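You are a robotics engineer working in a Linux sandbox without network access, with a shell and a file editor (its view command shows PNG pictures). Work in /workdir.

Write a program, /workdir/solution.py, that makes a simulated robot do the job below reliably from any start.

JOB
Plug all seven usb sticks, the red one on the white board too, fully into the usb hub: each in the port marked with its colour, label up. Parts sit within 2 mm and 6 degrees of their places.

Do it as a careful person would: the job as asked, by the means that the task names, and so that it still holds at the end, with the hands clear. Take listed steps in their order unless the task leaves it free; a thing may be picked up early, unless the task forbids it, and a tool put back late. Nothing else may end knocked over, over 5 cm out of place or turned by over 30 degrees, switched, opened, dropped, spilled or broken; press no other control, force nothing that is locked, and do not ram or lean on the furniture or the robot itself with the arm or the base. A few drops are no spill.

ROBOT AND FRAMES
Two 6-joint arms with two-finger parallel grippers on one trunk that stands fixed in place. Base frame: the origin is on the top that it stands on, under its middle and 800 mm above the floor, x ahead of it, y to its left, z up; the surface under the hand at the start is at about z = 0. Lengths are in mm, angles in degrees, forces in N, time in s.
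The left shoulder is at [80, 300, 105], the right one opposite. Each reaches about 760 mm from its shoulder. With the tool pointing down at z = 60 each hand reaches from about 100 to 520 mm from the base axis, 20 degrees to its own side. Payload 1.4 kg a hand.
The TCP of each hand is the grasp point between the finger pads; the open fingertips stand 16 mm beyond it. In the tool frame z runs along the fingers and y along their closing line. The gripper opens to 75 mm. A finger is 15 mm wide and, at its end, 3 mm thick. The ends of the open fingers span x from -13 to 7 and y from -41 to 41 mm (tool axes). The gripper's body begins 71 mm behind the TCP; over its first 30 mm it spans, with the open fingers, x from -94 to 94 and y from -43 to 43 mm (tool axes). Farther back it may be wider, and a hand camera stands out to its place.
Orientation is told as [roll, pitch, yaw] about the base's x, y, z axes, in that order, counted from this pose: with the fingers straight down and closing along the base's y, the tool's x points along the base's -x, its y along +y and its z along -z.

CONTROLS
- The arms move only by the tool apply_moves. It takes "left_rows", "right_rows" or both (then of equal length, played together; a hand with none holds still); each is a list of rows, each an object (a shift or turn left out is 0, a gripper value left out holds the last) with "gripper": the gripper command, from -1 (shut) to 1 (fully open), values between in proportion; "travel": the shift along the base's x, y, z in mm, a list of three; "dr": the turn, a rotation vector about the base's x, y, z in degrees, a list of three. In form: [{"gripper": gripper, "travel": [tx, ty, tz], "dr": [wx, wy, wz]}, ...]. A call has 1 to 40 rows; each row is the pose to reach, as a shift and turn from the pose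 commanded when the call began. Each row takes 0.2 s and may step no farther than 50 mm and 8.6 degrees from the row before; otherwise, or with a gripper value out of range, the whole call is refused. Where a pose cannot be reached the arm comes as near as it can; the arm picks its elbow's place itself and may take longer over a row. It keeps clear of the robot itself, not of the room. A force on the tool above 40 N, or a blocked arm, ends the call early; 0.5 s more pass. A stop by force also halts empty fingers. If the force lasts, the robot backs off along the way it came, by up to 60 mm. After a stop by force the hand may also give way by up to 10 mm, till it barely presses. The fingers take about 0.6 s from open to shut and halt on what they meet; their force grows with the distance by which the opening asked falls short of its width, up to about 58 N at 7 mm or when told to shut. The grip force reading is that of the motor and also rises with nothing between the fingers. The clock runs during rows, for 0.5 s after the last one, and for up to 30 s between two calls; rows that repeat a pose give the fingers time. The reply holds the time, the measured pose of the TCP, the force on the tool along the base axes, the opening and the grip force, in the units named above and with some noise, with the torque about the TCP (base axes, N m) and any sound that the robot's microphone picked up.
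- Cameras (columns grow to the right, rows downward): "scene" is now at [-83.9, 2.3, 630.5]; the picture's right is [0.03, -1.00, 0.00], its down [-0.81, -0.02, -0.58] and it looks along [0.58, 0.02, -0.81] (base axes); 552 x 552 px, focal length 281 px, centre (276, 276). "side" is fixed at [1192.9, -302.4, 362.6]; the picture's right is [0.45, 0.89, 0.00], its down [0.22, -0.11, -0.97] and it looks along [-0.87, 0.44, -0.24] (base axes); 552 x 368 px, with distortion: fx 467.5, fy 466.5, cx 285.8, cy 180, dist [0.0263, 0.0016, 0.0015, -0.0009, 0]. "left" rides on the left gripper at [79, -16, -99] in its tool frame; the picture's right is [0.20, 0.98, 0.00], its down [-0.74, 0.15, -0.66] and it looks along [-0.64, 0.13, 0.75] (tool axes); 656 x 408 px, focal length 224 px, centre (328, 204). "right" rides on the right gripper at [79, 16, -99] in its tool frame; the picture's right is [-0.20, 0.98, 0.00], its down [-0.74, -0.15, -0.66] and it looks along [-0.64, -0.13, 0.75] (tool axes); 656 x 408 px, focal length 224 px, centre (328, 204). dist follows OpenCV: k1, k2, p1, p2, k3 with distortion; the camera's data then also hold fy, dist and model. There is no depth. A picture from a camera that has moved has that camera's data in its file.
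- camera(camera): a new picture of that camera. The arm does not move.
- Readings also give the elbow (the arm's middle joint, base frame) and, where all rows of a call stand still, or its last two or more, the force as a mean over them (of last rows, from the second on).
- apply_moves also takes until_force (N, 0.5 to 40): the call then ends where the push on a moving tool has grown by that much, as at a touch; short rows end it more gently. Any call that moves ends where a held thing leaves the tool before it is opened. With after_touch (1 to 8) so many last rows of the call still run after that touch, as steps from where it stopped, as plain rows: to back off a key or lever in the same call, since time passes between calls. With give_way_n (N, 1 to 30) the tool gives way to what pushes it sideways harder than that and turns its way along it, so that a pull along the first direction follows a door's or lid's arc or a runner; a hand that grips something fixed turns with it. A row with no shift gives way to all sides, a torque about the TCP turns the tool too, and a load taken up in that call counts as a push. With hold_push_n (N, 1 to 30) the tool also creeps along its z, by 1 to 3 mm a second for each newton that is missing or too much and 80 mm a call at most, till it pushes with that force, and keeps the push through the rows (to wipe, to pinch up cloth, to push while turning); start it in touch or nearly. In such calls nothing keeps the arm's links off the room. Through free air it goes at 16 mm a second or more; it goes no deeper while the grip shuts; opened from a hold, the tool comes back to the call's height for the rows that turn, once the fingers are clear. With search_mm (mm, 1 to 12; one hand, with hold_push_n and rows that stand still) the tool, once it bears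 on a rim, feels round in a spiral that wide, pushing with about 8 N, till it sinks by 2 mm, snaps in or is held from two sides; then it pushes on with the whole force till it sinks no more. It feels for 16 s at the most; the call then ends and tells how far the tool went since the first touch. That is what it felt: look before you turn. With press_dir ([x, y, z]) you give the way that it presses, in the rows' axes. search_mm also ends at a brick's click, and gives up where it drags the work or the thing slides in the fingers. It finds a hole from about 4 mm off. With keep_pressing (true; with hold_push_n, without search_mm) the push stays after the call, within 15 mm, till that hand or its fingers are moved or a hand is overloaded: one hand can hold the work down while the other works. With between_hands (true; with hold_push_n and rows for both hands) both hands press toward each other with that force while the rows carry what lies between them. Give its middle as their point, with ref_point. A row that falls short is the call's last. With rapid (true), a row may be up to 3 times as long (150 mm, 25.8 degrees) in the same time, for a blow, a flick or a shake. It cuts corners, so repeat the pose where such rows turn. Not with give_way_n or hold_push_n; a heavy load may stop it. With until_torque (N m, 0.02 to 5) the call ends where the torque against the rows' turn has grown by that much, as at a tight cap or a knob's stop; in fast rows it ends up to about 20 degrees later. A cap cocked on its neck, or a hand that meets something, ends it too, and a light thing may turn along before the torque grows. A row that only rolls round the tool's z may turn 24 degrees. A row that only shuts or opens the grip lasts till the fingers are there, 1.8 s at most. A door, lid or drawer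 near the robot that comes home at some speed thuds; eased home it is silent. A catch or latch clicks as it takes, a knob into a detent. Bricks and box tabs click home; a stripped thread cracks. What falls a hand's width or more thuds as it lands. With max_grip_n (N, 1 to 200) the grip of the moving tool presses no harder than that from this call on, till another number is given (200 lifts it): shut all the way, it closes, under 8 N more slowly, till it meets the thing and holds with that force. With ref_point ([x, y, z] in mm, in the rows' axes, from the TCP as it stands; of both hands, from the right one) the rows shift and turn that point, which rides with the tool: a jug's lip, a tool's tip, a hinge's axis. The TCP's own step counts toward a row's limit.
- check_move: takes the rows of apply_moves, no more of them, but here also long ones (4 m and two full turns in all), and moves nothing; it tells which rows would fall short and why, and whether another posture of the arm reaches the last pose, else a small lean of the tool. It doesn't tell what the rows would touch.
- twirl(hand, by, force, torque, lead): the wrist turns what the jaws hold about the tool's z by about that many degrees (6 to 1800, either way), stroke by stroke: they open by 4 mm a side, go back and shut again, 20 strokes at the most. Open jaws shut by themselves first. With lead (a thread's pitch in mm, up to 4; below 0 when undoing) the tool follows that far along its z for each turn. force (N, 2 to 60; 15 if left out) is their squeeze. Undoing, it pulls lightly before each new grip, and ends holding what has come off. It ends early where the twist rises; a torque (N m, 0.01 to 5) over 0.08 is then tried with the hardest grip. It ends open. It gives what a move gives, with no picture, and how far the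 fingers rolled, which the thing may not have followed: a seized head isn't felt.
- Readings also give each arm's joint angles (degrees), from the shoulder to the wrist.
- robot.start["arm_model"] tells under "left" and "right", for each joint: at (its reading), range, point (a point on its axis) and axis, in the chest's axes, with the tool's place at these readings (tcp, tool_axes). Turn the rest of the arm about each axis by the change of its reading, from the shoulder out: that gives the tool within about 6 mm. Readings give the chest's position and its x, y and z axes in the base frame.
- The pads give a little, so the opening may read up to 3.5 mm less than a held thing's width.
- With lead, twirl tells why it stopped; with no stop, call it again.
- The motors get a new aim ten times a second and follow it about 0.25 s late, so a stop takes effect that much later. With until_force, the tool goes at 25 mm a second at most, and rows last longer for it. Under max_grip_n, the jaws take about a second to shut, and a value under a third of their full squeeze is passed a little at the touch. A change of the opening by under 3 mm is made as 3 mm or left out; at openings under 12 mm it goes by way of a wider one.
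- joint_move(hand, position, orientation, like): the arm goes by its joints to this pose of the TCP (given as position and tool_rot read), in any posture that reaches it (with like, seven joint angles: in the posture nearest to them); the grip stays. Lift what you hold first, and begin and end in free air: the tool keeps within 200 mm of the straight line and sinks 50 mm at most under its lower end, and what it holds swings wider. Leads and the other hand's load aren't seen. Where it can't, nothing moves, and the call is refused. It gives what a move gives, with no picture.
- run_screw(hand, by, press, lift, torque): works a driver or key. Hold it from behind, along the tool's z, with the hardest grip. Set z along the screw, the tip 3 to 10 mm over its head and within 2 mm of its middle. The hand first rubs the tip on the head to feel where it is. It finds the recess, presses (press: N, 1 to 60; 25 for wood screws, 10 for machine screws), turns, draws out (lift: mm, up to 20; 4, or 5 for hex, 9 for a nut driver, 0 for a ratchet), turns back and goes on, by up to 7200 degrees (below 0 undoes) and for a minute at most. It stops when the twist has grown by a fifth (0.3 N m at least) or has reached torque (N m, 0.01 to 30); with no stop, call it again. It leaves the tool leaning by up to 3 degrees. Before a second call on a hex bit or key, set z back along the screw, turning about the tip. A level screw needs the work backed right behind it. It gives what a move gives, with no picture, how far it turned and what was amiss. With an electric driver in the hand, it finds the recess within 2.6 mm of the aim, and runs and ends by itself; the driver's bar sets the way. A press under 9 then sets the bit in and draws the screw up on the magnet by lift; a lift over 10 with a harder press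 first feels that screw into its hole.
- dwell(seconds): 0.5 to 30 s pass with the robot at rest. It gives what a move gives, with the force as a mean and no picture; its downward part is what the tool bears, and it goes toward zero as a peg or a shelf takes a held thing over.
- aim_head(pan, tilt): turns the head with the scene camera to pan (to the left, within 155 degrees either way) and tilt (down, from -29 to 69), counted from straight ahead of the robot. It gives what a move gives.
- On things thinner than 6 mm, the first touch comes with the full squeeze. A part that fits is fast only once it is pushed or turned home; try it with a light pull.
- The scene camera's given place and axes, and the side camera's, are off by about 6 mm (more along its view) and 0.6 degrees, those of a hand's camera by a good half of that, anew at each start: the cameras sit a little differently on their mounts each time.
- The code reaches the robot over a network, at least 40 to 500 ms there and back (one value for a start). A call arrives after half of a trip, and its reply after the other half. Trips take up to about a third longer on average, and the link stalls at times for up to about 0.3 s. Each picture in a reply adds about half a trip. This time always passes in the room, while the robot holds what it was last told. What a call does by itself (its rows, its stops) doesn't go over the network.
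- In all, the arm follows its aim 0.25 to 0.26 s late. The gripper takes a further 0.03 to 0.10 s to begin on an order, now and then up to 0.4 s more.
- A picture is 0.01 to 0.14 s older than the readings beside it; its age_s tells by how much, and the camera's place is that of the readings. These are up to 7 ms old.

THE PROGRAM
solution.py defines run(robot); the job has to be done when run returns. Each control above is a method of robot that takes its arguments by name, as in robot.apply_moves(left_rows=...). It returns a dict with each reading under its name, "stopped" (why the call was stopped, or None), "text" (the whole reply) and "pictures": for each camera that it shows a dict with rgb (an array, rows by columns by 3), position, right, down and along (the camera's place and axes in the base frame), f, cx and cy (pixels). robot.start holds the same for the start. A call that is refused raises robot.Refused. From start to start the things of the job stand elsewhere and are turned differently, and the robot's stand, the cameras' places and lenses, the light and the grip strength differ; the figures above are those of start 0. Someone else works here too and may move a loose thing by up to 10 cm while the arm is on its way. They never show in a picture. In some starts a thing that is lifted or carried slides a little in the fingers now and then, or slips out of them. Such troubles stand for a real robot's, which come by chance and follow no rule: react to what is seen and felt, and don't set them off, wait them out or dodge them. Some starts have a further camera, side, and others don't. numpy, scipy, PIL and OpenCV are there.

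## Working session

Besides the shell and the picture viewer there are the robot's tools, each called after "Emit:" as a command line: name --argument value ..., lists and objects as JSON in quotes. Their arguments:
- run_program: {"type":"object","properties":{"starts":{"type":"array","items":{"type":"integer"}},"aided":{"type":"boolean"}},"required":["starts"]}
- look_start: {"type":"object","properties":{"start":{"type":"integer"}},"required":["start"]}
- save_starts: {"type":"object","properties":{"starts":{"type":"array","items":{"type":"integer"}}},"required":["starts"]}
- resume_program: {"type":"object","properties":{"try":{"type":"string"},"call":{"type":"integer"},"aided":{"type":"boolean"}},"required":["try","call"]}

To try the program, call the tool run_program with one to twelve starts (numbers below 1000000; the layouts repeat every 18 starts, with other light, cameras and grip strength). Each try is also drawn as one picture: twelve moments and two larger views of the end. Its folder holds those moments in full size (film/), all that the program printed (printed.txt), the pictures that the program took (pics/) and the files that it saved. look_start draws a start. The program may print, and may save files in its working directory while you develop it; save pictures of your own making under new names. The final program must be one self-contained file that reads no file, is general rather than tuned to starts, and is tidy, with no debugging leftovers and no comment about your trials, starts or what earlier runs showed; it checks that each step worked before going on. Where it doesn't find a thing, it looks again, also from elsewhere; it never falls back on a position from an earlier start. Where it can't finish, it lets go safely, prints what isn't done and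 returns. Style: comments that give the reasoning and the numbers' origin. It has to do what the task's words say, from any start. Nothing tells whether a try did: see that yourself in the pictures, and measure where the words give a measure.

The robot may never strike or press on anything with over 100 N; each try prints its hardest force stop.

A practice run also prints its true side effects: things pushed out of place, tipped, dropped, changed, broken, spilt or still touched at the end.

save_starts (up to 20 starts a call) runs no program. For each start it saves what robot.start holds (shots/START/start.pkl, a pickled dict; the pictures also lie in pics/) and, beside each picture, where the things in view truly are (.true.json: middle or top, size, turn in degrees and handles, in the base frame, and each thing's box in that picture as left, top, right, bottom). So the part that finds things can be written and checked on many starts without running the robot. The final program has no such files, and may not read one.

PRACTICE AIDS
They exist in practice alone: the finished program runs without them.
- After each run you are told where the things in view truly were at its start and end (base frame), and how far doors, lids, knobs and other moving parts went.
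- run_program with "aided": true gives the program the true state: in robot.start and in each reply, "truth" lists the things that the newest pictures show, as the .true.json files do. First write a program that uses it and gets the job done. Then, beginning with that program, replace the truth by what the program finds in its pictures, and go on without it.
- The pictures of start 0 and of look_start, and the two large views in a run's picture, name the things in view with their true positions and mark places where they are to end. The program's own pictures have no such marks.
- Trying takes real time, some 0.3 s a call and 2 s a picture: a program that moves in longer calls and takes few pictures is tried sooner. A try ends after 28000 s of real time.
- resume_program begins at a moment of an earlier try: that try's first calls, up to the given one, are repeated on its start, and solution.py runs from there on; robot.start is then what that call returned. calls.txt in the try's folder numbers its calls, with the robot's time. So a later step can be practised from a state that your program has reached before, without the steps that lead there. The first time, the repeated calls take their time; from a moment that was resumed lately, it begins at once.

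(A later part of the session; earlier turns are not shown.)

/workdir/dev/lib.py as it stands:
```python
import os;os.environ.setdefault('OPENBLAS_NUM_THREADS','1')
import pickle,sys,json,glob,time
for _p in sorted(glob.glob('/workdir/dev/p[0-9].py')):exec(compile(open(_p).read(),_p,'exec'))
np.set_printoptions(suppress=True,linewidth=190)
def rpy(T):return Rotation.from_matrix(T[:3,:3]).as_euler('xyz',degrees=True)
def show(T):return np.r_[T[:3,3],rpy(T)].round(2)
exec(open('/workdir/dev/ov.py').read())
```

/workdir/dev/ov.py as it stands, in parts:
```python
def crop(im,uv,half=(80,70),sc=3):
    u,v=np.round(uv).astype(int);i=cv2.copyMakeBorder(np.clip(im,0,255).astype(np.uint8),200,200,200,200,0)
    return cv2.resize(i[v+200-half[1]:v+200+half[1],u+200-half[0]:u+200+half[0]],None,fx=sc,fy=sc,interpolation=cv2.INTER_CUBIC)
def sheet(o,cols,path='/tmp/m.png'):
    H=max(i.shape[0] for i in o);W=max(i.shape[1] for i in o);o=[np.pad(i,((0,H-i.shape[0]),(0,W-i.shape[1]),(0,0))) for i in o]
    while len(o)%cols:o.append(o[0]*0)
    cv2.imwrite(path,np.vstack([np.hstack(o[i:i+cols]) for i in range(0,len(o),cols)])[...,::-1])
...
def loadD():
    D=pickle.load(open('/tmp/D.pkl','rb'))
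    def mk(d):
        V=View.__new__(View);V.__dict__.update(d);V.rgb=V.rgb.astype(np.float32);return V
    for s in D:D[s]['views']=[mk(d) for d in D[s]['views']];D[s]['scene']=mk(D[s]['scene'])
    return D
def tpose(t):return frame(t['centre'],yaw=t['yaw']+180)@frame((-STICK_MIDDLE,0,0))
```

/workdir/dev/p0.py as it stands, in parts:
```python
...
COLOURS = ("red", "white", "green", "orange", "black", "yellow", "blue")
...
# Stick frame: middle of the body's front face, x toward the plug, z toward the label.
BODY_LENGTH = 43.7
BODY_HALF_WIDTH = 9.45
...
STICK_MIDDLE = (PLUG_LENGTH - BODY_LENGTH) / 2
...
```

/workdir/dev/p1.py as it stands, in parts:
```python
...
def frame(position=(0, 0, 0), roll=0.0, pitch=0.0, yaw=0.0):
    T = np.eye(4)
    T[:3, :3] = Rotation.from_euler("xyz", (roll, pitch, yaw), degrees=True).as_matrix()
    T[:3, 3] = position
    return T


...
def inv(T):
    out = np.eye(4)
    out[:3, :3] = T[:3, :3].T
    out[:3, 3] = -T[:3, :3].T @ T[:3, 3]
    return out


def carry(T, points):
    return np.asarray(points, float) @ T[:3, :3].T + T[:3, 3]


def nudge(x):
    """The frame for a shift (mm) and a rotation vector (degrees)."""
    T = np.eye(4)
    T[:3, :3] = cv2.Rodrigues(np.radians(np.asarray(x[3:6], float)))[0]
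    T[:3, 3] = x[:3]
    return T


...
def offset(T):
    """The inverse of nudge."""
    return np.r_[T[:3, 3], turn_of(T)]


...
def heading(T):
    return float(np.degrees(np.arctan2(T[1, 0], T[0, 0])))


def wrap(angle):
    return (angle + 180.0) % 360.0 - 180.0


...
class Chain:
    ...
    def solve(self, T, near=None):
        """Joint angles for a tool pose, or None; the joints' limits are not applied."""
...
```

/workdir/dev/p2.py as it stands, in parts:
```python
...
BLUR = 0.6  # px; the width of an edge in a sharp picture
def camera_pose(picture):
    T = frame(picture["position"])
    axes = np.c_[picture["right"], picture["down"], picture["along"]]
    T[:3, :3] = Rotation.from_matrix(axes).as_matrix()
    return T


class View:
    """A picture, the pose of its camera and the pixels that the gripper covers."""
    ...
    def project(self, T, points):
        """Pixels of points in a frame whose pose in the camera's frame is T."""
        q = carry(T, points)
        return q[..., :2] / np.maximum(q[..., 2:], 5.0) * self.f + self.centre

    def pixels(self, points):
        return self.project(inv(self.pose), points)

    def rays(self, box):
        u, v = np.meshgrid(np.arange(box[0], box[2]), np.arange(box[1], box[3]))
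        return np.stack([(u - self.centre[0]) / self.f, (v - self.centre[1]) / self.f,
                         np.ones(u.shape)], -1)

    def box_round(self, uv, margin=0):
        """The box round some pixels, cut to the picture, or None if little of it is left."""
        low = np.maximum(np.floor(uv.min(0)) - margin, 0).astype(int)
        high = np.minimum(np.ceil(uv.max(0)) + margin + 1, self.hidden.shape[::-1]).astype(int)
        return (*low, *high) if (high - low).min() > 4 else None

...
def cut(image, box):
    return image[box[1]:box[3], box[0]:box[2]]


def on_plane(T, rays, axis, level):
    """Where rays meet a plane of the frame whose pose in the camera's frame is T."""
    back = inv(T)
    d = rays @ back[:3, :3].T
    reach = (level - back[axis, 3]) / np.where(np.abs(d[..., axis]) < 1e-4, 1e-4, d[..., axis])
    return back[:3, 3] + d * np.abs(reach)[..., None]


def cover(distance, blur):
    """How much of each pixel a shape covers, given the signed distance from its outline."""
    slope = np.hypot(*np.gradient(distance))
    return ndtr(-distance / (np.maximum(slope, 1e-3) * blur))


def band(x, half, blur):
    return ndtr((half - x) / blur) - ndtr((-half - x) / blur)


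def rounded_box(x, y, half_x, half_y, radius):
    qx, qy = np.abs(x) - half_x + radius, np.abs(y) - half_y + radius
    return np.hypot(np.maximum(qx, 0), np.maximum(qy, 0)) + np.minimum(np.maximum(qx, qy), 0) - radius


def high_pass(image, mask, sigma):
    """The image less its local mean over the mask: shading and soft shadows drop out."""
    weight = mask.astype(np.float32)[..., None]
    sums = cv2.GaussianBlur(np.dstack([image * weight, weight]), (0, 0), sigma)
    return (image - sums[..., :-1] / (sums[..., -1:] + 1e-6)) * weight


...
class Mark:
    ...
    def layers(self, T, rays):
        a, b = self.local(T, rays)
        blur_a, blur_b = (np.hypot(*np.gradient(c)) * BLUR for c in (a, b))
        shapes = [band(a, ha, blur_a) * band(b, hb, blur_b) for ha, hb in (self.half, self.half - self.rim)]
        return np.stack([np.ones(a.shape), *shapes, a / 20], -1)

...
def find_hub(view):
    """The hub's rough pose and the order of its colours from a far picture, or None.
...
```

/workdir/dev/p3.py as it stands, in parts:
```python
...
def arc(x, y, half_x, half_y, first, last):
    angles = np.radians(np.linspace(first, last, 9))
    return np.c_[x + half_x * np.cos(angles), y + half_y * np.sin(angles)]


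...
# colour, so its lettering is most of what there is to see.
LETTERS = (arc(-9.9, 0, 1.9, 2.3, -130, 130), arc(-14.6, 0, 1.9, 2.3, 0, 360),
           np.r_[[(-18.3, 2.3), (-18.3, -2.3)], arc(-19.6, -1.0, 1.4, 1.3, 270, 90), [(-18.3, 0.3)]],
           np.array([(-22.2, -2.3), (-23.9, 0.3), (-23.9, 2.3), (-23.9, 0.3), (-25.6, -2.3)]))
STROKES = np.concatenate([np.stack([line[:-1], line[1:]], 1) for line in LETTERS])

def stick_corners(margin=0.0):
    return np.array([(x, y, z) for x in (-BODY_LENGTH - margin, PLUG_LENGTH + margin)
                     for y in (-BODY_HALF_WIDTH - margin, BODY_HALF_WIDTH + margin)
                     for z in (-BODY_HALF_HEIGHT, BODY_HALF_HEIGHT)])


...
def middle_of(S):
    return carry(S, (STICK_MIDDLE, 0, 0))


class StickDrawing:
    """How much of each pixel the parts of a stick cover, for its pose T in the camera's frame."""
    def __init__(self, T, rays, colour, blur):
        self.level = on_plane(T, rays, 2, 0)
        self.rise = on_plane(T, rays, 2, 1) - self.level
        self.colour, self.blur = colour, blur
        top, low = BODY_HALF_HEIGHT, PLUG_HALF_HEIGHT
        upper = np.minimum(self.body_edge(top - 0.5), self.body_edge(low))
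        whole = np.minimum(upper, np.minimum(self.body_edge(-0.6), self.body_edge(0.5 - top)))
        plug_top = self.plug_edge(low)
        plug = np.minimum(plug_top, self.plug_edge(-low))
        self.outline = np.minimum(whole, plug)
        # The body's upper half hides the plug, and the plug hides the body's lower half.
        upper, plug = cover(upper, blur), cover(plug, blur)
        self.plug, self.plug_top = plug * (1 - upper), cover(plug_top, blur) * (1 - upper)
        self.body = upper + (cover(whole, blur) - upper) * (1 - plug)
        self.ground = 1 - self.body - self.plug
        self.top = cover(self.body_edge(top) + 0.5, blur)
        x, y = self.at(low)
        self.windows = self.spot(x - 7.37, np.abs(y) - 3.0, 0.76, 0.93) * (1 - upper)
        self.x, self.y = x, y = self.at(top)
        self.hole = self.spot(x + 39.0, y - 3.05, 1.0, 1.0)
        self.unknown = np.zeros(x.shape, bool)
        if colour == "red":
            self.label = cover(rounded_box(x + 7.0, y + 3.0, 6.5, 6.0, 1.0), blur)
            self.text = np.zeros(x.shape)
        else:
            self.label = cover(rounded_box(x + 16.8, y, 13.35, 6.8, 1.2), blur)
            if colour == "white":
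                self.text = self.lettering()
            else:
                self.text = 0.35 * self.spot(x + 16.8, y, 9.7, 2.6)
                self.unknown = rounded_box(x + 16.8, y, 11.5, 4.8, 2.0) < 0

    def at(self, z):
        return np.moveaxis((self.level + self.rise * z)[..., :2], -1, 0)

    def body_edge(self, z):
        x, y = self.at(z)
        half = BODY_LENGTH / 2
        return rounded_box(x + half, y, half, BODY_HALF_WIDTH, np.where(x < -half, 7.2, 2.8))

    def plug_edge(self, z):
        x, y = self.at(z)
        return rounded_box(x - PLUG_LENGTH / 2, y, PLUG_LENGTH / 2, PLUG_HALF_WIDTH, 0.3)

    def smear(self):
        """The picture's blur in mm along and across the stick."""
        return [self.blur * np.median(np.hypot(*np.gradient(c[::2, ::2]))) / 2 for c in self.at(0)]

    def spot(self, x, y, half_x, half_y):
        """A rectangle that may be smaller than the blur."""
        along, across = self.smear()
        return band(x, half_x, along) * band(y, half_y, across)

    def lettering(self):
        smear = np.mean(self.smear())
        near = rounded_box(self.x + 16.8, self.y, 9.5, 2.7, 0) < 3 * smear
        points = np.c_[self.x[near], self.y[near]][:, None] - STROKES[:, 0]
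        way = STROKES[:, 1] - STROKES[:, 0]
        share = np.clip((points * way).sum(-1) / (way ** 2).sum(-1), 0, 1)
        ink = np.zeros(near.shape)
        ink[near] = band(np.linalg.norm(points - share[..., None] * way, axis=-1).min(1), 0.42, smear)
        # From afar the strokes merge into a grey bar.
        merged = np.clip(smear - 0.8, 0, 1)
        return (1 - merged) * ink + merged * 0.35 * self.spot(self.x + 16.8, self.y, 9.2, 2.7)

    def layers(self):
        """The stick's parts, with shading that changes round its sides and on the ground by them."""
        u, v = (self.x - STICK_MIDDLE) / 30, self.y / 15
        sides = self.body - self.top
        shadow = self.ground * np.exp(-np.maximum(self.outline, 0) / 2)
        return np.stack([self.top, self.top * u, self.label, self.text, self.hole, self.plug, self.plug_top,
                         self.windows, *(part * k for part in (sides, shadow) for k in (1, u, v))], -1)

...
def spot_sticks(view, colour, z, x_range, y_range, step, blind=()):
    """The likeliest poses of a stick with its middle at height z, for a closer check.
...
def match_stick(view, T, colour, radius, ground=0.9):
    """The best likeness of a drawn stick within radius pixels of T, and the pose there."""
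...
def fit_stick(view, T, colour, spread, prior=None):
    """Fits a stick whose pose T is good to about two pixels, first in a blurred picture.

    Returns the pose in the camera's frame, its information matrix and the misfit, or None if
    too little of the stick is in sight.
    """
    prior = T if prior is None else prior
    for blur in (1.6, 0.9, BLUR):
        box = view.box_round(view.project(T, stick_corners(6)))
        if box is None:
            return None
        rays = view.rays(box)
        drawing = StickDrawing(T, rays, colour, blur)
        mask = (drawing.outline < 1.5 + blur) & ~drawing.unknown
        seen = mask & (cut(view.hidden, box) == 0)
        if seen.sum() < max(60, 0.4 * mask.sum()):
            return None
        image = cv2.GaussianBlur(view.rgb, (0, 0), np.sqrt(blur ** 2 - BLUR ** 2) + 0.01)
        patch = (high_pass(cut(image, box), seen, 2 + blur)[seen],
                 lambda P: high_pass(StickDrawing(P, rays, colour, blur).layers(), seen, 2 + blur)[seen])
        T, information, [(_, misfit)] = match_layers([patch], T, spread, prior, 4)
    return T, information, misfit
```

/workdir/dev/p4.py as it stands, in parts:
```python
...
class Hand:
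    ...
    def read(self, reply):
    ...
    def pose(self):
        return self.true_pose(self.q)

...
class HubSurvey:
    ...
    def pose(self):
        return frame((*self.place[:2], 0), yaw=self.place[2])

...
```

View /tmp/m.png

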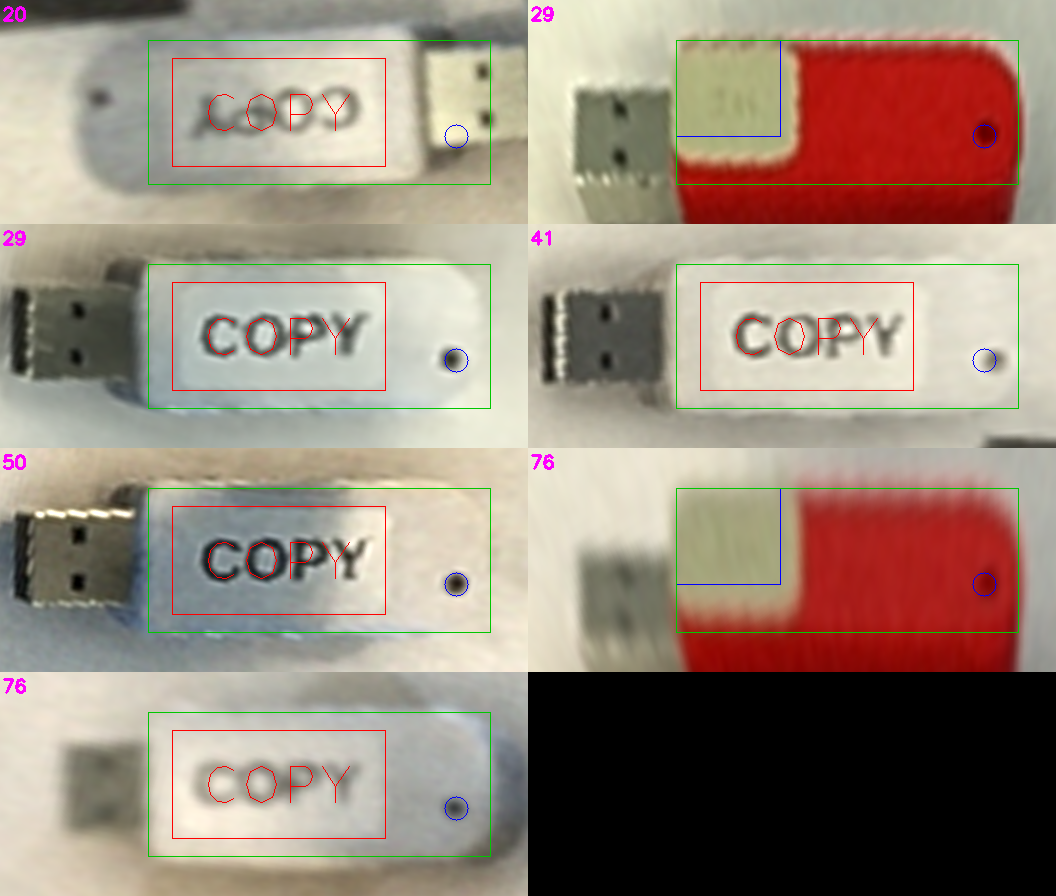

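```bash
cd /workdir; cat > /tmp/b3.py <<'E'
exec(open('/workdir/dev/lib.py').read())
D=loadD();M=frame((STICK_MIDDLE,0,0));W=[]
for s in D:
    for V in D[s]['views']:
        if V.tag!='hover1' or s==67:continue
        t=min(V.truth,key=lambda t:np.linalg.norm(np.array(t['centre'])-V.tool[:3,3]));S=tpose(t)
        if V.tool[2,3]>60:W.append([V,max((match_stick(V,inv(V.pose)@S@M@frame(yaw=y)@inv(M),'white',25) for y in(-4,0,4)),key=lambda r:r[0])[1]])
        else:W.append([V,inv(V.pose)@W[-1][0].pose@W[-1][1]]);W[-1][1]=match_stick(V,W[-1][1],'white',6)[1]
def setl(p):
    global STROKES
    c,cw,o,ow,ps,pw,yc,yw,h,y0,pb,yj=p
    L=(arc(c,y0,cw,h,-130,130),arc(o,y0,ow,h,0,360),np.r_[[(ps,y0+h),(ps,y0-h)],arc(ps-1.4,y0+(pb-h)/2,pw,(pb+h)/2,270,90),[(ps,y0+pb)]],np.array([(yc+yw,y0-h),(yc,y0+yj),(yc,y0+h),(yc,y0+yj),(yc-yw,y0-h)]))
    STROKES=np.concatenate([np.stack([l[:-1],l[1:]],1) for l in L])
p=np.array([-9.3,2.1,-14.4,2.1,-18.6,1.6,-24.7,1.8,2.3,0,.3,.3])
def resid(V,T):
    box=V.box_round(V.project(T,stick_corners(6)));d=StickDrawing(T,V.rays(box),'white',.7);m=(d.outline<2)&(cut(V.hidden,box)==0)
    A=high_pass(d.layers(),m,2.6)[m];b=high_pass(cut(V.rgb,box),m,2.6)[m].mean(1);t=(rounded_box(d.x+16.8,d.y,12.5,5,1)<0)[m]
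    return ((b-A[:,3]*(A[t,3]@b[t])/(A[t,3]@A[t,3]))/b[t].std())[t]
for it in range(4):
    setl(p);mis=[]
    for w in W:f=fit_stick(w[0],w[1],'white',np.array((8,8,8,1,1,8)));w[1]=f[0];mis.append(round(f[2],2))
    def r(x):setl(x);return np.concatenate([resid(*w) for w in W])
    p=least_squares(r,p,diff_step=None,max_nfev=6).x;print(mis,p.round(2),r(p).std().round(2))
o=[]
for V,T in W:
    box=V.box_round(V.project(T,stick_corners(6)));d=StickDrawing(T,V.rays(box),'white',.7);m=(d.outline<2)&(cut(V.hidden,box)==0)
    A=high_pass(d.layers(),m,2.6);b=high_pass(cut(V.rgb,box),m,2.6);x=np.linalg.lstsq(A[m],b[m],rcond=None)[0]
    o.append(cv2.resize(np.clip(128+2*np.hstack([b,b-A@x]),0,255).astype(np.uint8),None,fx=2,fy=2,interpolation=cv2.INTER_NEAREST));print(show(V.pose@T))
sheet(o[1::2]+o[:2:2],3)
E
python3 /tmp/b3.py
```

```text
[np.float64(0.52), np.float64(0.6), np.float64(0.52), np.float64(0.65), np.float64(0.61), np.float64(0.71), np.float64(0.63), np.float64(0.8), np.float64(0.46), np.float64(0.53)] [ -9.39   2.19 -14.67   2.24 -18.51   1.82 -24.86   1.53   2.1   -0.06   0.29   0.23] 0.44
[np.float64(0.49), np.float64(0.59), np.float64(0.48), np.float64(0.61), np.float64(0.57), np.float64(0.65), np.float64(0.59), np.float64(0.77), np.float64(0.44), np.float64(0.52)] [ -9.45   2.2  -14.72   2.24 -18.56   1.84 -24.92   1.53   2.09  -0.07   0.28   0.22] 0.44
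[np.float64(0.49), np.float64(0.59), np.float64(0.48), np.float64(0.61), np.float64(0.57), np.float64(0.64), np.float64(0.59), np.float64(0.76), np.float64(0.44), np.float64(0.52)] [ -9.5    2.2  -14.77   2.24 -18.62   1.85 -24.98   1.53   2.1   -0.09   0.27   0.22] 0.44
[np.float64(0.48), np.float64(0.58), np.float64(0.48), np.float64(0.6), np.float64(0.56), np.float64(0.64), np.float64(0.59), np.float64(0.76), np.float64(0.44), np.float64(0.52)] [ -9.54   2.2  -14.82   2.25 -18.67   1.86 -25.04   1.52   2.1   -0.09   0.27   0.23] 0.44
[299.66  19.41   9.59  -1.85  -2.   168.55]
[298.39  18.49   7.72   0.29  -2.07 168.34]
[ 248.84  -87.69   11.45    0.84   -3.7  -159.1 ]
[ 252.6   -86.12    3.16    3.4     1.68 -158.25]
[322.32 238.36   4.2   -0.67   0.67 107.25]
[322.91 237.31   1.4   -0.19   2.61 107.37]
[ 160.62 -193.11    8.46    0.42   -2.04 -138.82]
[ 162.41 -192.05    3.86    3.61    1.19 -138.83]
[450.   -38.89   6.85   0.13   1.84  39.01]
[451.33 -37.43   2.38   1.23   0.23  39.4 ]
```

View /tmp/m.png

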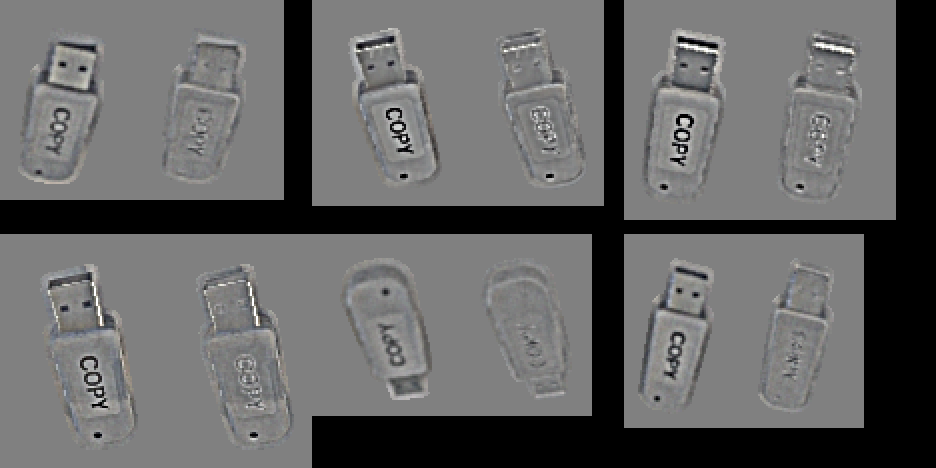

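```bash
cd /workdir; python3 - <<'E'
s=open('/workdir/dev/p3.py').read()
i=s.index('LETTERS = ');j=s.index('STROKES = ')
s=s[:i]+'''LETTERS = (arc(-9.5, 0, 2.2, 2.1, -130, 130), arc(-14.8, 0, 2.25, 2.1, 0, 360),
           np.r_[[(-18.65, 2.1), (-18.65, -2.1)], arc(-20.05, -0.9, 1.85, 1.2, 270, 90), [(-18.65, 0.3)]],
           np.array([(-23.5, -2.1), (-25.0, 0.3), (-25.0, 2.1), (-25.0, 0.3), (-26.5, -2.1)]))
'''+s[j:]
open('/workdir/dev/p3.py','w').write(s)
E
cat > dev/geo.py <<'E'
exec(open('/workdir/dev/lib.py').read())
G0=dict(L=43.7,hw=9.45,top=4.0,bot=3.5,e=.5,rt=7.2,rf=2.8,pl=13.2,pw=5.7,ph=2.25,wx=7.37,wy=3.0,hx=39.,hy=3.05,lx=16.8,lhx=13.35,lhy=6.8,ts=1.,to=0.,gx=8.,ghx=7.5,ghy=7.,gz=.8,gy=0.)
G=dict(G0)
class Dr(StickDrawing):
    def __init__(self,T,rays,colour,blur):
        g=G;self.level=on_plane(T,rays,2,0);self.rise=on_plane(T,rays,2,1)-self.level;self.colour,self.blur=colour,blur
        top,low=g['top'],g['ph']
        upper=np.minimum(self.body_edge(top-g['e']),self.body_edge(low));whole=np.minimum(upper,np.minimum(self.body_edge(-.6),self.body_edge(-g['bot'])))
        plug_top=self.plug_edge(low);plug=np.minimum(plug_top,np.minimum(self.plug_edge(0),self.plug_edge(-low)));self.outline=np.minimum(whole,plug)
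        upper,plug=cover(upper,blur),cover(plug,blur);self.plug,self.plug_top=plug*(1-upper),cover(plug_top,blur)*(1-upper)
        self.body=upper+(cover(whole,blur)-upper)*(1-plug);self.ground=1-self.body-self.plug;self.top=cover(self.body_edge(top)+g['e'],blur)
        x,y=self.at(low);self.windows=self.spot(x-g['wx'],np.abs(y)-g['wy'],.85,.93)*(1-upper)
        x,y=self.at(top);self.hole=self.spot(x+g['hx'],y-g['hy'],1,1);self.unknown=np.zeros(x.shape,bool)
        self.x,self.y=(x+17-g['to'])/g['ts']-17,y
        if colour=='red':
            self.label=cover(np.minimum(*(rounded_box(a+g['gx'],b-g['gy'],g['ghx'],g['ghy'],1.) for a,b in(self.at(top),self.at(top+g['gz'])))),blur);self.text=0*x
        else:
            self.label=cover(rounded_box(x+g['lx'],y,g['lhx'],g['lhy'],1.2),blur)
            if colour=='white':self.text=self.lettering()
            else:self.text=.35*self.spot(x+16.8,y,9.7,2.6);self.unknown=rounded_box(x+16.8,y,11.5,4.8,2.)<0
    def body_edge(self,z):
        x,y=self.at(z);h=G['L']/2;return rounded_box(x+h,y,h,G['hw'],np.where(x<-h,G['rt'],G['rf']))
    def plug_edge(self,z):
        x,y=self.at(z);return rounded_box(x-G['pl']/2+1,y,G['pl']/2+1,G['pw'],.3)
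def system(V,T,c,keys,blur=.9):
    box=V.box_round(V.project(T,stick_corners(6)));rays=V.rays(box);d=Dr(T,rays,c,blur);m=(d.outline<2.2)&~d.unknown&(cut(V.hidden,box)==0)
    im=cv2.GaussianBlur(V.rgb,(0,0),np.sqrt(blur**2-.36)+.01);b=high_pass(cut(im,box),m,2+blur)[m];dr=lambda P:high_pass(Dr(P,rays,c,blur).layers(),m,2+blur)[m]
    A=dr(T);w=np.ones((len(b),1))
    for _ in range(3):
        S=np.linalg.solve((A*w).T@A+1e-3*np.eye(A.shape[1]),(A*w).T);paint=S@b;r=b-A@paint;size=np.sqrt((r**2).mean(1,keepdims=True));noise=1.5*np.median(size)+.02*b.std()+.3;w=1/(1+(size/(3*noise))**2)
    J=[(dr(T@nudge(s))-A)@paint/.02 for s in .02*np.eye(6)]
    for k in keys:G[k]+=.01;J.append((dr(T)-A)@paint/.01);G[k]-=.01
    J=np.array([(j-A@(S@j)).ravel() for j in J]);t=J*np.repeat(w[:,0],3)/(30*noise**2)
    return t@J.T,t@r.ravel(),np.sqrt((r**2).mean()/(b**2).mean())
def bundle(W,keys,its=6):
    """W: [view,T,colour,pair id]"""
    n=len(keys)
    for it in range(its):
        N=6*len(W)+n;H=np.zeros((N,N));g=np.zeros(N);mis=[]
        for i,(V,T,c,p) in enumerate(W):
            h,b,m=system(V,T,c,keys);ix=np.r_[6*i:6*i+6,N-n:N];H[np.ix_(ix,ix)]+=h;g[ix]+=b;mis.append(m)
            S=V.pose@T;lv=frame(S[:3,3],yaw=heading(S));k=np.diag([0,0,0,1/.7**2,1/.7**2,0]);H[6*i:6*i+6,6*i:6*i+6]+=k;g[6*i:6*i+6]-=k@offset(inv(lv)@S)
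            if i and W[i-1][3]==p:
                e=offset(inv(W[i-1][0].pose@W[i-1][1])@S);k=np.diag(1/np.array([1,1,1,.3,.3,.3])**2);a,b=slice(6*i-6,6*i),slice(6*i,6*i+6)
                H[a,a]+=k;H[b,b]+=k;H[a,b]-=k;H[b,a]-=k;g[b]-=k@e;g[a]+=k@e
        for j,k in enumerate(keys):s=.03 if k=='ts' else .7;H[N-n+j,N-n+j]+=1/s**2;g[N-n+j]-=(G[k]-G0[k])/s**2
        v=np.zeros(N);v[N-n+keys.index('L')]=v[N-n+keys.index('pl')]=1;H+=np.outer(v,v)*1e4;g-=v*1e4*(G['L']+G['pl']-57)
        x=np.linalg.solve(H,g)
        for i,w in enumerate(W):w[1]=w[1]@nudge(x[6*i:6*i+6])
        for j,k in enumerate(keys):G[k]+=x[N-n+j]
    print(np.mean(mis).round(3),{k:round(float(G[k]),2) for k in keys})
E
cat > /tmp/b4.py <<'E'
exec(open('/workdir/dev/geo.py').read())
D=loadD();M=frame((STICK_MIDDLE,0,0));W=[]
for s in D:
    if s==41:continue
    for V in D[s]['views']:
        if not V.tag.startswith('hover') or not V.truth or (s==20 and V.tag[-1] in'2345'):continue
        t=min(V.truth,key=lambda t:np.linalg.norm(np.array(t['centre'])-V.tool[:3,3]));S=tpose(t);c=COLOURS[int(V.tag[-1])]
        if np.linalg.norm((np.array(t['centre'])-V.tool[:3,3])[:2])>60:continue
        sc,T=max((match_stick(V,inv(V.pose)@S@M@frame(yaw=y)@inv(M),c,25 if c!='white' else 18) for y in(-4,0,4)),key=lambda r:r[0])
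        if sc<(.6 if c!='white' else .3):continue
        W.append([V,fit_stick(V,T,c,np.array((8,8,8,.3,.3,8)))[0],c,(s,V.tag)])
pickle.dump([[w[0].__dict__,*w[1:]] for w in W],open('/tmp/W.pkl','wb'))
def report():
    Z={}
    for V,T,c,p in W:
        for _ in range(3):
            h,b,m=system(V,T,c,[]);S=V.pose@T;k=np.diag([0,0,0,1,1,0]);T=T@nudge(np.linalg.solve(h+k,b-k@offset(inv(frame(S[:3,3],yaw=heading(S)))@S)))
        Z.setdefault((c,p),[]).append(np.r_[middle_of(V.pose@T)[2],rpy(V.pose@T)[:2]])
    for c in COLOURS:
        z=np.array([v for k,v in Z.items() if k[0]==c and len(v)==2]);print('%6s'%c,len(z),'z',z[:,:,0].mean(0).round(1),'dz',(z[:,0,0]-z[:,1,0]).round(1),'tilt',z[:,:,1:].mean((0,1)).round(1),z[:,:,1:].std((0,1)).round(1))
report();bundle(W,list(G));report()
E
time python3 /tmp/b4.py
```

```text
   red 3 z [10.7 10.4] dz [-0.1  0.   1. ] tilt [ 1.2 -0.7] [0.6 0.3]
 white 4 z [6.7 4.1] dz [2.1 2.7 2.1 3.3] tilt [ 0.8 -0.4] [1.1 0.7]
 green 4 z [-0.5 -4. ] dz [ 3.7 11.8 -1.3 -0.3] tilt [-0.4 -0.4] [0.4 0.8]
orange 4 z [1.9 1. ] dz [ 1.1  2.8 -0.7  0.3] tilt [-0.3 -0.4] [0.4 0.3]
 black 4 z [4.3 3.1] dz [ 1.2  1.4  2.2 -0.2] tilt [-0.4 -1.4] [0.4 0.6]
yellow 3 z [2.8 1.8] dz [ 1.9  1.3 -0.3] tilt [ 0.5 -0.6] [0.5 0.3]
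  blue 4 z [3.5 3. ] dz [-0.1 -0.4 -0.2  2.3] tilt [ 0.3 -0.2] [0.2 0.4]
0.309 {'L': 43.56, 'hw': 9.33, 'top': 3.98, 'bot': 3.22, 'e': 0.14, 'rt': 7.79, 'rf': 2.49, 'pl': 13.44, 'pw': 5.92, 'ph': 1.98, 'wx': 7.35, 'wy': 3.01, 'hx': 39.34, 'hy': 2.99, 'lx': 17.46, 'lhx': 13.31, 'lhy': 6.78, 'ts': 1.02, 'to': -0.34, 'gx': 7.98, 'ghx': 7.9, 'ghy': 7.45, 'gz': 0.16, 'gy': -0.86}
   red 3 z [10.6 10.8] dz [-0.4 -0.1  0.1] tilt [ 0.8 -0.7] [0.4 0.3]
 white 4 z [4.8 3.3] dz [1.6 2.  0.3 2. ] tilt [ 0.8 -0.4] [1.1 1.1]
 green 4 z [ 0.4 -0.8] dz [ 0.5  4.  -0.2  0.6] tilt [-0.5  0.4] [0.3 0.9]
orange 4 z [2.  1.9] dz [-0.2 -0.8  0.6  0.8] tilt [-0.3 -0. ] [0.2 0.5]
 black 4 z [3.7 3.3] dz [0.3 0.7 0.3 0.2] tilt [-0.6 -0.7] [0.5 1. ]
yellow 3 z [1.8 1.5] dz [ 0.7  0.  -0.1] tilt [ 0.5 -0.3] [0.8 0.3]
  blue 4 z [4.5 3.5] dz [1.1 1.1 1.  0.7] tilt [0.  0.7] [0.6 0.7]
real	1m42.428s
user	1m40.464s
sys	0m1.709s
```

```bash
cd /workdir; cat > /tmp/b5.py <<'E'
exec(open('/workdir/dev/geo.py').read())
def mk(d):
    V=View.__new__(View);V.__dict__.update(d);return V
W=[[mk(w[0]),*w[1:]] for w in pickle.load(open('/tmp/W.pkl','rb'))]
G.update({'L': 43.56, 'hw': 9.33, 'top': 3.98, 'bot': 3.22, 'e': 0.14, 'rt': 7.79, 'rf': 2.49, 'pl': 13.44, 'pw': 5.92, 'ph': 1.98, 'wx': 7.35, 'wy': 3.01, 'hx': 39.34, 'hy': 2.99, 'lx': 17.46, 'lhx': 13.31, 'lhy': 6.78, 'ts': 1.02, 'to': -0.34, 'gx': 7.98, 'ghx': 7.9, 'ghy': 7.45, 'gz': 0.16, 'gy': 0})
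W=[w for w in W if w[3]!=(20,'hover2')]
bundle(W,[],4)
for _ in range(2):bundle(W,[k for k in G if k!='gy'],6)
print([(w[2][:3],w[3][0],round(system(*w[:3],[])[2],2)) for w in W if system(*w[:3],[])[2]>.4])
E
time python3 /tmp/b5.py
```

```text
Traceback (most recent call last):
  File "/tmp/b5.py", line 7, in <module>
    bundle(W,[],4)
    ~~~~~~^^^^^^^^
  File "<string>", line 47, in bundle
ValueError: 'L' is not in list

real	0m3.252s
user	0m2.864s
sys	0m0.341s
```

```bash
cd /workdir; sed -i "s/^bundle(W,\[\],4)/bundle(W,['L','pl'],4)/" /tmp/b5.py; time python3 /tmp/b5.py
```

```text
0.313 {'L': 43.54, 'pl': 13.46}
0.308 {'L': 43.47, 'hw': 9.33, 'top': 3.98, 'bot': 3.32, 'e': 0.09, 'rt': 7.82, 'rf': 2.44, 'pl': 13.53, 'pw': 5.94, 'ph': 1.91, 'wx': 7.39, 'wy': 3.02, 'hx': 39.34, 'hy': 3.0, 'lx': 17.43, 'lhx': 13.33, 'lhy': 6.79, 'ts': 1.02, 'to': -0.38, 'gx': 8.12, 'ghx': 7.75, 'ghy': 6.89, 'gz': 1.1}
0.308 {'L': 43.46, 'hw': 9.34, 'top': 3.99, 'bot': 3.31, 'e': 0.09, 'rt': 7.82, 'rf': 2.42, 'pl': 13.54, 'pw': 5.95, 'ph': 1.91, 'wx': 7.4, 'wy': 3.03, 'hx': 39.34, 'hy': 3.0, 'lx': 17.42, 'lhx': 13.33, 'lhy': 6.8, 'ts': 1.02, 'to': -0.38, 'gx': 8.11, 'ghx': 7.75, 'ghy': 6.88, 'gz': 1.13}
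[('red', 20, np.float64(0.4)), ('whi', 20, np.float64(0.44)), ('whi', 29, np.float64(0.48)), ('whi', 50, np.float64(0.44)), ('whi', 50, np.float64(0.67)), ('gre', 50, np.float64(0.76)), ('yel', 67, np.float64(0.42)), ('red', 76, np.float64(0.4)), ('whi', 76, np.float64(0.46))]
real	2m9.463s
user	2m6.646s
sys	0m2.469s
```

```bash
cd /workdir; python3 - <<'E'
s=open('/workdir/dev/p3.py').read()
i=s.index('LETTERS = ');j=s.index('STROKES = ')
s=s[:i]+'''LETTERS = (arc(-9.75, 0, 2.25, 2.1, -130, 130), arc(-15.15, 0, 2.3, 2.1, 0, 360),
           np.r_[[(-19.05, 2.1), (-19.05, -2.1)], arc(-20.5, -0.9, 1.9, 1.2, 270, 90), [(-19.05, 0.3)]],
           np.array([(-24.0, -2.1), (-25.55, 0.3), (-25.55, 2.1), (-25.55, 0.3), (-27.1, -2.1)]))
'''+s[j:]
i=s.index('        top, low = BODY_HALF_HEIGHT, PLUG_HALF_HEIGHT');j=s.index('    def at(self, z):')
s=s[:i]+'''        top, low = BODY_HALF_HEIGHT, PLUG_HALF_HEIGHT
        top_edge, plug_top = self.body_edge(top), self.plug_edge(low)
        upper = np.minimum(top_edge, self.body_edge(low))
        whole = np.minimum(upper, np.minimum(self.body_edge(-0.6), self.body_edge(-3.3)))
        plug = np.minimum(plug_top, np.minimum(self.plug_edge(0), self.plug_edge(-low)))
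        self.outline = np.minimum(whole, plug)
        # The body's upper half hides the plug, and the plug hides the body's lower half.
        upper, plug = cover(upper, blur), cover(plug, blur)
        self.plug, self.plug_top = plug * (1 - upper), cover(plug_top, blur) * (1 - upper)
        self.body = upper + (cover(whole, blur) - upper) * (1 - plug)
        self.ground = 1 - self.body - self.plug
        self.top = cover(top_edge + 0.1, blur)
        # The picture's blur in mm, along and across the stick.
        self.smear = [blur * np.median(np.hypot(*np.gradient(c[::2, ::2]))) / 2 for c in self.at(0)]
        x, y = self.at(low)
        self.windows = self.spot(x - 7.4, np.abs(y) - 3.0, 0.85, 0.93) * (1 - upper)
        self.x, self.y = x, y = self.at(top)
        self.hole = self.spot(x + 39.35, y - 3.0, 1.0, 1.0)
        self.unknown, self.text = np.zeros(x.shape, bool), np.zeros(x.shape)
        if colour == "red":
            # Its label is a blank pad, 1.1 mm thick.
            pad = [rounded_box(a + 8.1, b, 7.75, 6.9, 1.0) for a, b in ((x, y), self.at(top + 1.1))]
            self.label = cover(np.minimum(*pad), blur)
            return
        self.label = cover(rounded_box(x - LABEL_X, y, 13.3, 6.8, 1.2), blur)
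        self.text = 0.35 * self.spot(x - LABEL_X, y, 9.7, 2.6)
        if colour != "white":
            self.unknown = rounded_box(x - LABEL_X, y, 11.5, 4.8, 2.0) < 0
        elif np.mean(self.smear) < 1.3:
            self.text = self.lettering()

'''+s[j:]
i=s.index('    def smear(self):');j=s.index('    def layers(self):')
s=s[:i]+'''    def spot(self, x, y, half_x, half_y):
        """A rectangle that may be smaller than the blur."""
        return band(x, half_x, self.smear[0]) * band(y, half_y, self.smear[1])

    def lettering(self):
        smear = np.mean(self.smear)
        near = rounded_box(self.x - LABEL_X, self.y, 10.5, 2.7, 0) < 3 * smear
        points = np.c_[self.x[near], self.y[near]][:, None] - STROKES[:, 0]
        way = STROKES[:, 1] - STROKES[:, 0]
        share = np.clip((points * way).sum(-1) / (way ** 2).sum(-1), 0, 1)
        ink = np.zeros(near.shape)
        ink[near] = band(np.linalg.norm(points - share[..., None] * way, axis=-1).min(1), 0.45, smear)
        return ink

'''+s[j:]
s=s.replace('np.where(x < -half, 7.2, 2.8)','np.where(x < -half, 7.8, 2.4)')
s=s.replace('rounded_box(x - PLUG_LENGTH / 2, y, PLUG_LENGTH / 2, PLUG_HALF_WIDTH, 0.3)','rounded_box(x - PLUG_LENGTH / 2 + 1, y, PLUG_LENGTH / 2 + 1, PLUG_HALF_WIDTH, 0.3)')
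s=s.replace('for blur in (1.6, 0.9, BLUR):','for blur in (1.6, 0.9):').replace('np.sqrt(blur ** 2 - BLUR ** 2) + 0.01','np.sqrt(blur ** 2 - BLUR ** 2)').replace('spread, prior, 4)','spread, prior, 6)')
open('/workdir/dev/p3.py','w').write(s)
s=open('/workdir/dev/p0.py').read()
i=s.index('BODY_LENGTH');j=s.index('STICK_MIDDLE')
s=s[:i]+'''BODY_LENGTH = 43.5
BODY_HALF_WIDTH = 9.35
BODY_HALF_HEIGHT = 4.0
PLUG_LENGTH = 13.5
PLUG_HALF_WIDTH = 5.95
PLUG_HALF_HEIGHT = 1.9
LABEL_X = -17.4
'''+s[j:]
open('/workdir/dev/p0.py','w').write(s)
E
cat > /tmp/c1.py <<'E'
exec(open('/workdir/dev/lib.py').read())
M=frame((STICK_MIDDLE,0,0))
def best(V,c,blind):
    out=[]
    for S in spot_sticks(V,c,5,(0,760),(-480,520),2.5,blind):
        sc,T=max((match_stick(V,inv(V.pose)@S@M@frame(yaw=y)@inv(M),c,3) for y in(-7,0,7,173,180,187)),key=lambda r:r[0]);out.append((sc,V.pose@T))
    return out
for s in range(18):
    st=pickle.load(open(f'/workdir/shots/{s}/start.pkl','rb'));p=st['pictures']['scene'];V=View(p,camera_pose(p));hub=find_hub(V)[0]
    tr=json.load(open(f'/workdir/shots/{s}/pics/000_scene.true.json'));tr=[t for t in(tr if isinstance(tr,list) else tr['things']) if t['name']=='usb stick']
    blind=[carry(hub,[(x,y,z) for x in(0,51) for y in(-160,160) for z in(0,46)])];line='';t0=time.time()
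    for c in COLOURS:
        r=sorted(best(V,c,blind),key=lambda r:-r[0]);line+=' |'+c[:3]
        for sc,S in r[:2]:
            d=[np.linalg.norm(np.array(t['centre'][:2])-middle_of(S)[:2]) for t in tr];k=np.argmin(d)
            line+=' %2d'%(sc*100)+(('%s%s'%('abcdefg'[k],'' if abs(wrap(heading(S)-tr[k]['yaw']-180))<30 else '!')) if d[k]<35 else '-')
    print(s,line,round(time.time()-t0,1))
E
python3 /tmp/c1.py
```

```text
0  |red 50- 48- |whi 60- 30- |gre 69c 67g |ora 72d 57f |bla 76e 73g |yel 67d 58f |blu 73g 58c 5.3
1  |red 48a 45- |whi 29- 27- |gre 71c 68g |ora 67d 49- |bla 77g 77e |yel 59d 46- |blu 71g 61c 5.2
2  |red 69- 53- |whi 55- 47- |gre 76c 72e |ora 82d 55c |bla 84e 75c |yel 76d 50c |blu 68g 65c 5.4
3  |red 49- 46- |whi 57- 30- |gre 73c 43- |ora 77d 67f |bla 79g 79e |yel 71d 70f |blu 76g 64c 5.2
4  |red 71a 62a! |whi 71- 43- |gre 64c 54e |ora 66d 65f |bla 67c 67e |yel 65f 62d |blu 63g 55c 5.3
5  |red 55- 53- |whi 58- 37- |gre 81c 70g |ora 67d 65f |bla 80e 79c |yel 68f 61d |blu 77g 69c 5.4
6  |red 46- 40d! |whi 29- 20- |gre 72c 70g |ora 75d 41- |bla 79g 73c |yel 67d 56f |blu 75g 60c 5.8
7  |red 47- 44- |whi 59- 40- |gre 57d 43- |ora 78d 55- |bla 63d 50- |yel 73d 53- |blu 64g 40- 5.6
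8  |red 44- 41- |whi 48- 32- |gre 81c 59g |ora 81d 70f |bla 83c 72e |yel 76d 72f |blu 69c 61g 5.6
9  |red 78a 64a! |whi 56b 26- |gre 67g 57d |ora 72d 55- |bla 75g 71c |yel 66d 52f |blu 71g 49- 5.6
10  |red 65a 65- |whi 74b 47- |gre 76c 74e |ora 82d 60c |bla 84e 76c |yel 78d 53c |blu 75g 67c 5.5
11  |red 70a 60- |whi 39- 30- |gre 77g 75c |ora 64d 63f |bla 82g 76c |yel 66f 58d |blu 84g 64c 5.4
12  |red 41- 38- |whi 53- 40- |gre 55d 36- |ora 72d 67f |bla 63e 62d |yel 67f 66d |blu 67g 41- 5.5
13  |red 67a 67- |whi 57- 50b |gre 74g 73c |ora 66d 53c |bla 79g 78e |yel 60d 49c |blu 82g 63c 5.3
14  |red 43- 41- |whi 54- 44- |gre 55e 50- |ora 79d 48- |bla 67e 55- |yel 73d 46- |blu 69g 47- 5.2
15  |red 55a 47- |whi 57- 39- |gre 76c 73g |ora 58d 57c |bla 77g 74c |yel 52d 52c |blu 79g 69c 5.3
16  |red 60a! 49- |whi 27- 23- |gre 62c 55e |ora 65d 55f |bla 69e 54- |yel 59d 53f |blu 61g 46- 5.1
17  |red 62a! 47- |whi 62- 24- |gre 73c 61g |ora 58f 48c |bla 74c 71g |yel 57f 43c |blu 63g 61c 5.3
```

```bash
cd /workdir; cat > /tmp/c2.py <<'E'
exec(open('/tmp/c1.py').read().split('for s in range(18)')[0])
o=[]
for s in range(0,18,2):
    st=pickle.load(open(f'/workdir/shots/{s}/start.pkl','rb'));p=st['pictures']['scene'];V=View(p,camera_pose(p));hub=find_hub(V)[0]
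    tr=json.load(open(f'/workdir/shots/{s}/pics/000_scene.true.json'));tr=[t for t in(tr if isinstance(tr,list) else tr['things']) if t['name']=='usb stick']
    blind=[carry(hub,[(x,y,z) for x in(0,51) for y in(-160,160) for z in(0,46)])]
    r=sorted(best(V,'white',blind),key=lambda r:-r[0])
    sc,T=match_stick(V,inv(V.pose)@tpose(tr[1]),'white',8)
    print(s,[(round(a,2),show(S)[[0,1,5]].round().tolist()) for a,S in r[:2]],'true',round(sc,2),show(V.pose@T)[[0,1,5]].round(),tr[1]['centre'])
    o.append(np.hstack([crop(V.rgb,V.pixels(middle_of(S)),(20,20),5) for S in(r[0][1],tpose(tr[1]))]))
sheet(o,3)
E
python3 /tmp/c2.py
```

```text
0 [(0.6, [657.0, -2.0, -135.0]), (0.31, [292.0, -40.0, -83.0])] true 0.6 [158. -37. -66.] [152.0, -21.0, 4.0]
2 [(0.56, [252.0, 8.0, 180.0]), (0.48, [624.0, -459.0, -75.0])] true 0.39 [292.  24. 170.] [317.0, 23.0, 4.0]
4 [(0.72, [657.0, -281.0, -15.0]), (0.44, [695.0, -141.0, -158.0])] true 0.34 [461.  -5.  40.] [436.0, -41.0, 4.0]
6 [(0.29, [289.0, 38.0, -7.0]), (0.21, [238.0, 33.0, 23.0])] true 0.47 [ 379.  -38. -136.] [390.0, -28.0, 4.0]
8 [(0.48, [240.0, -127.0, -127.0]), (0.33, [277.0, 285.0, -98.0])] true 0.47 [ 341. -113.   97.] [343.0, -131.0, 4.0]
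10 [(0.75, [214.0, -157.0, -7.0]), (0.48, [645.0, -417.0, -150.0])] true 0.77 [ 212. -155.   -5.] [192.0, -146.0, 4.0]
12 [(0.53, [727.0, -106.0, 15.0]), (0.4, [242.0, -103.0, 90.0])] true 0.41 [ 427. -157.   78.] [429.0, -169.0, 4.0]
14 [(0.55, [739.0, -86.0, 15.0]), (0.45, [157.0, -201.0, 128.0])] true 0.61 [ 162. -193. -137.] [181.0, -177.0, 4.0]
16 [(0.27, [238.0, -85.0, -90.0]), (0.23, [227.0, 247.0, 172.0])] true 0.57 [ 233. -262. -135.] [246.0, -249.0, 4.0]
```

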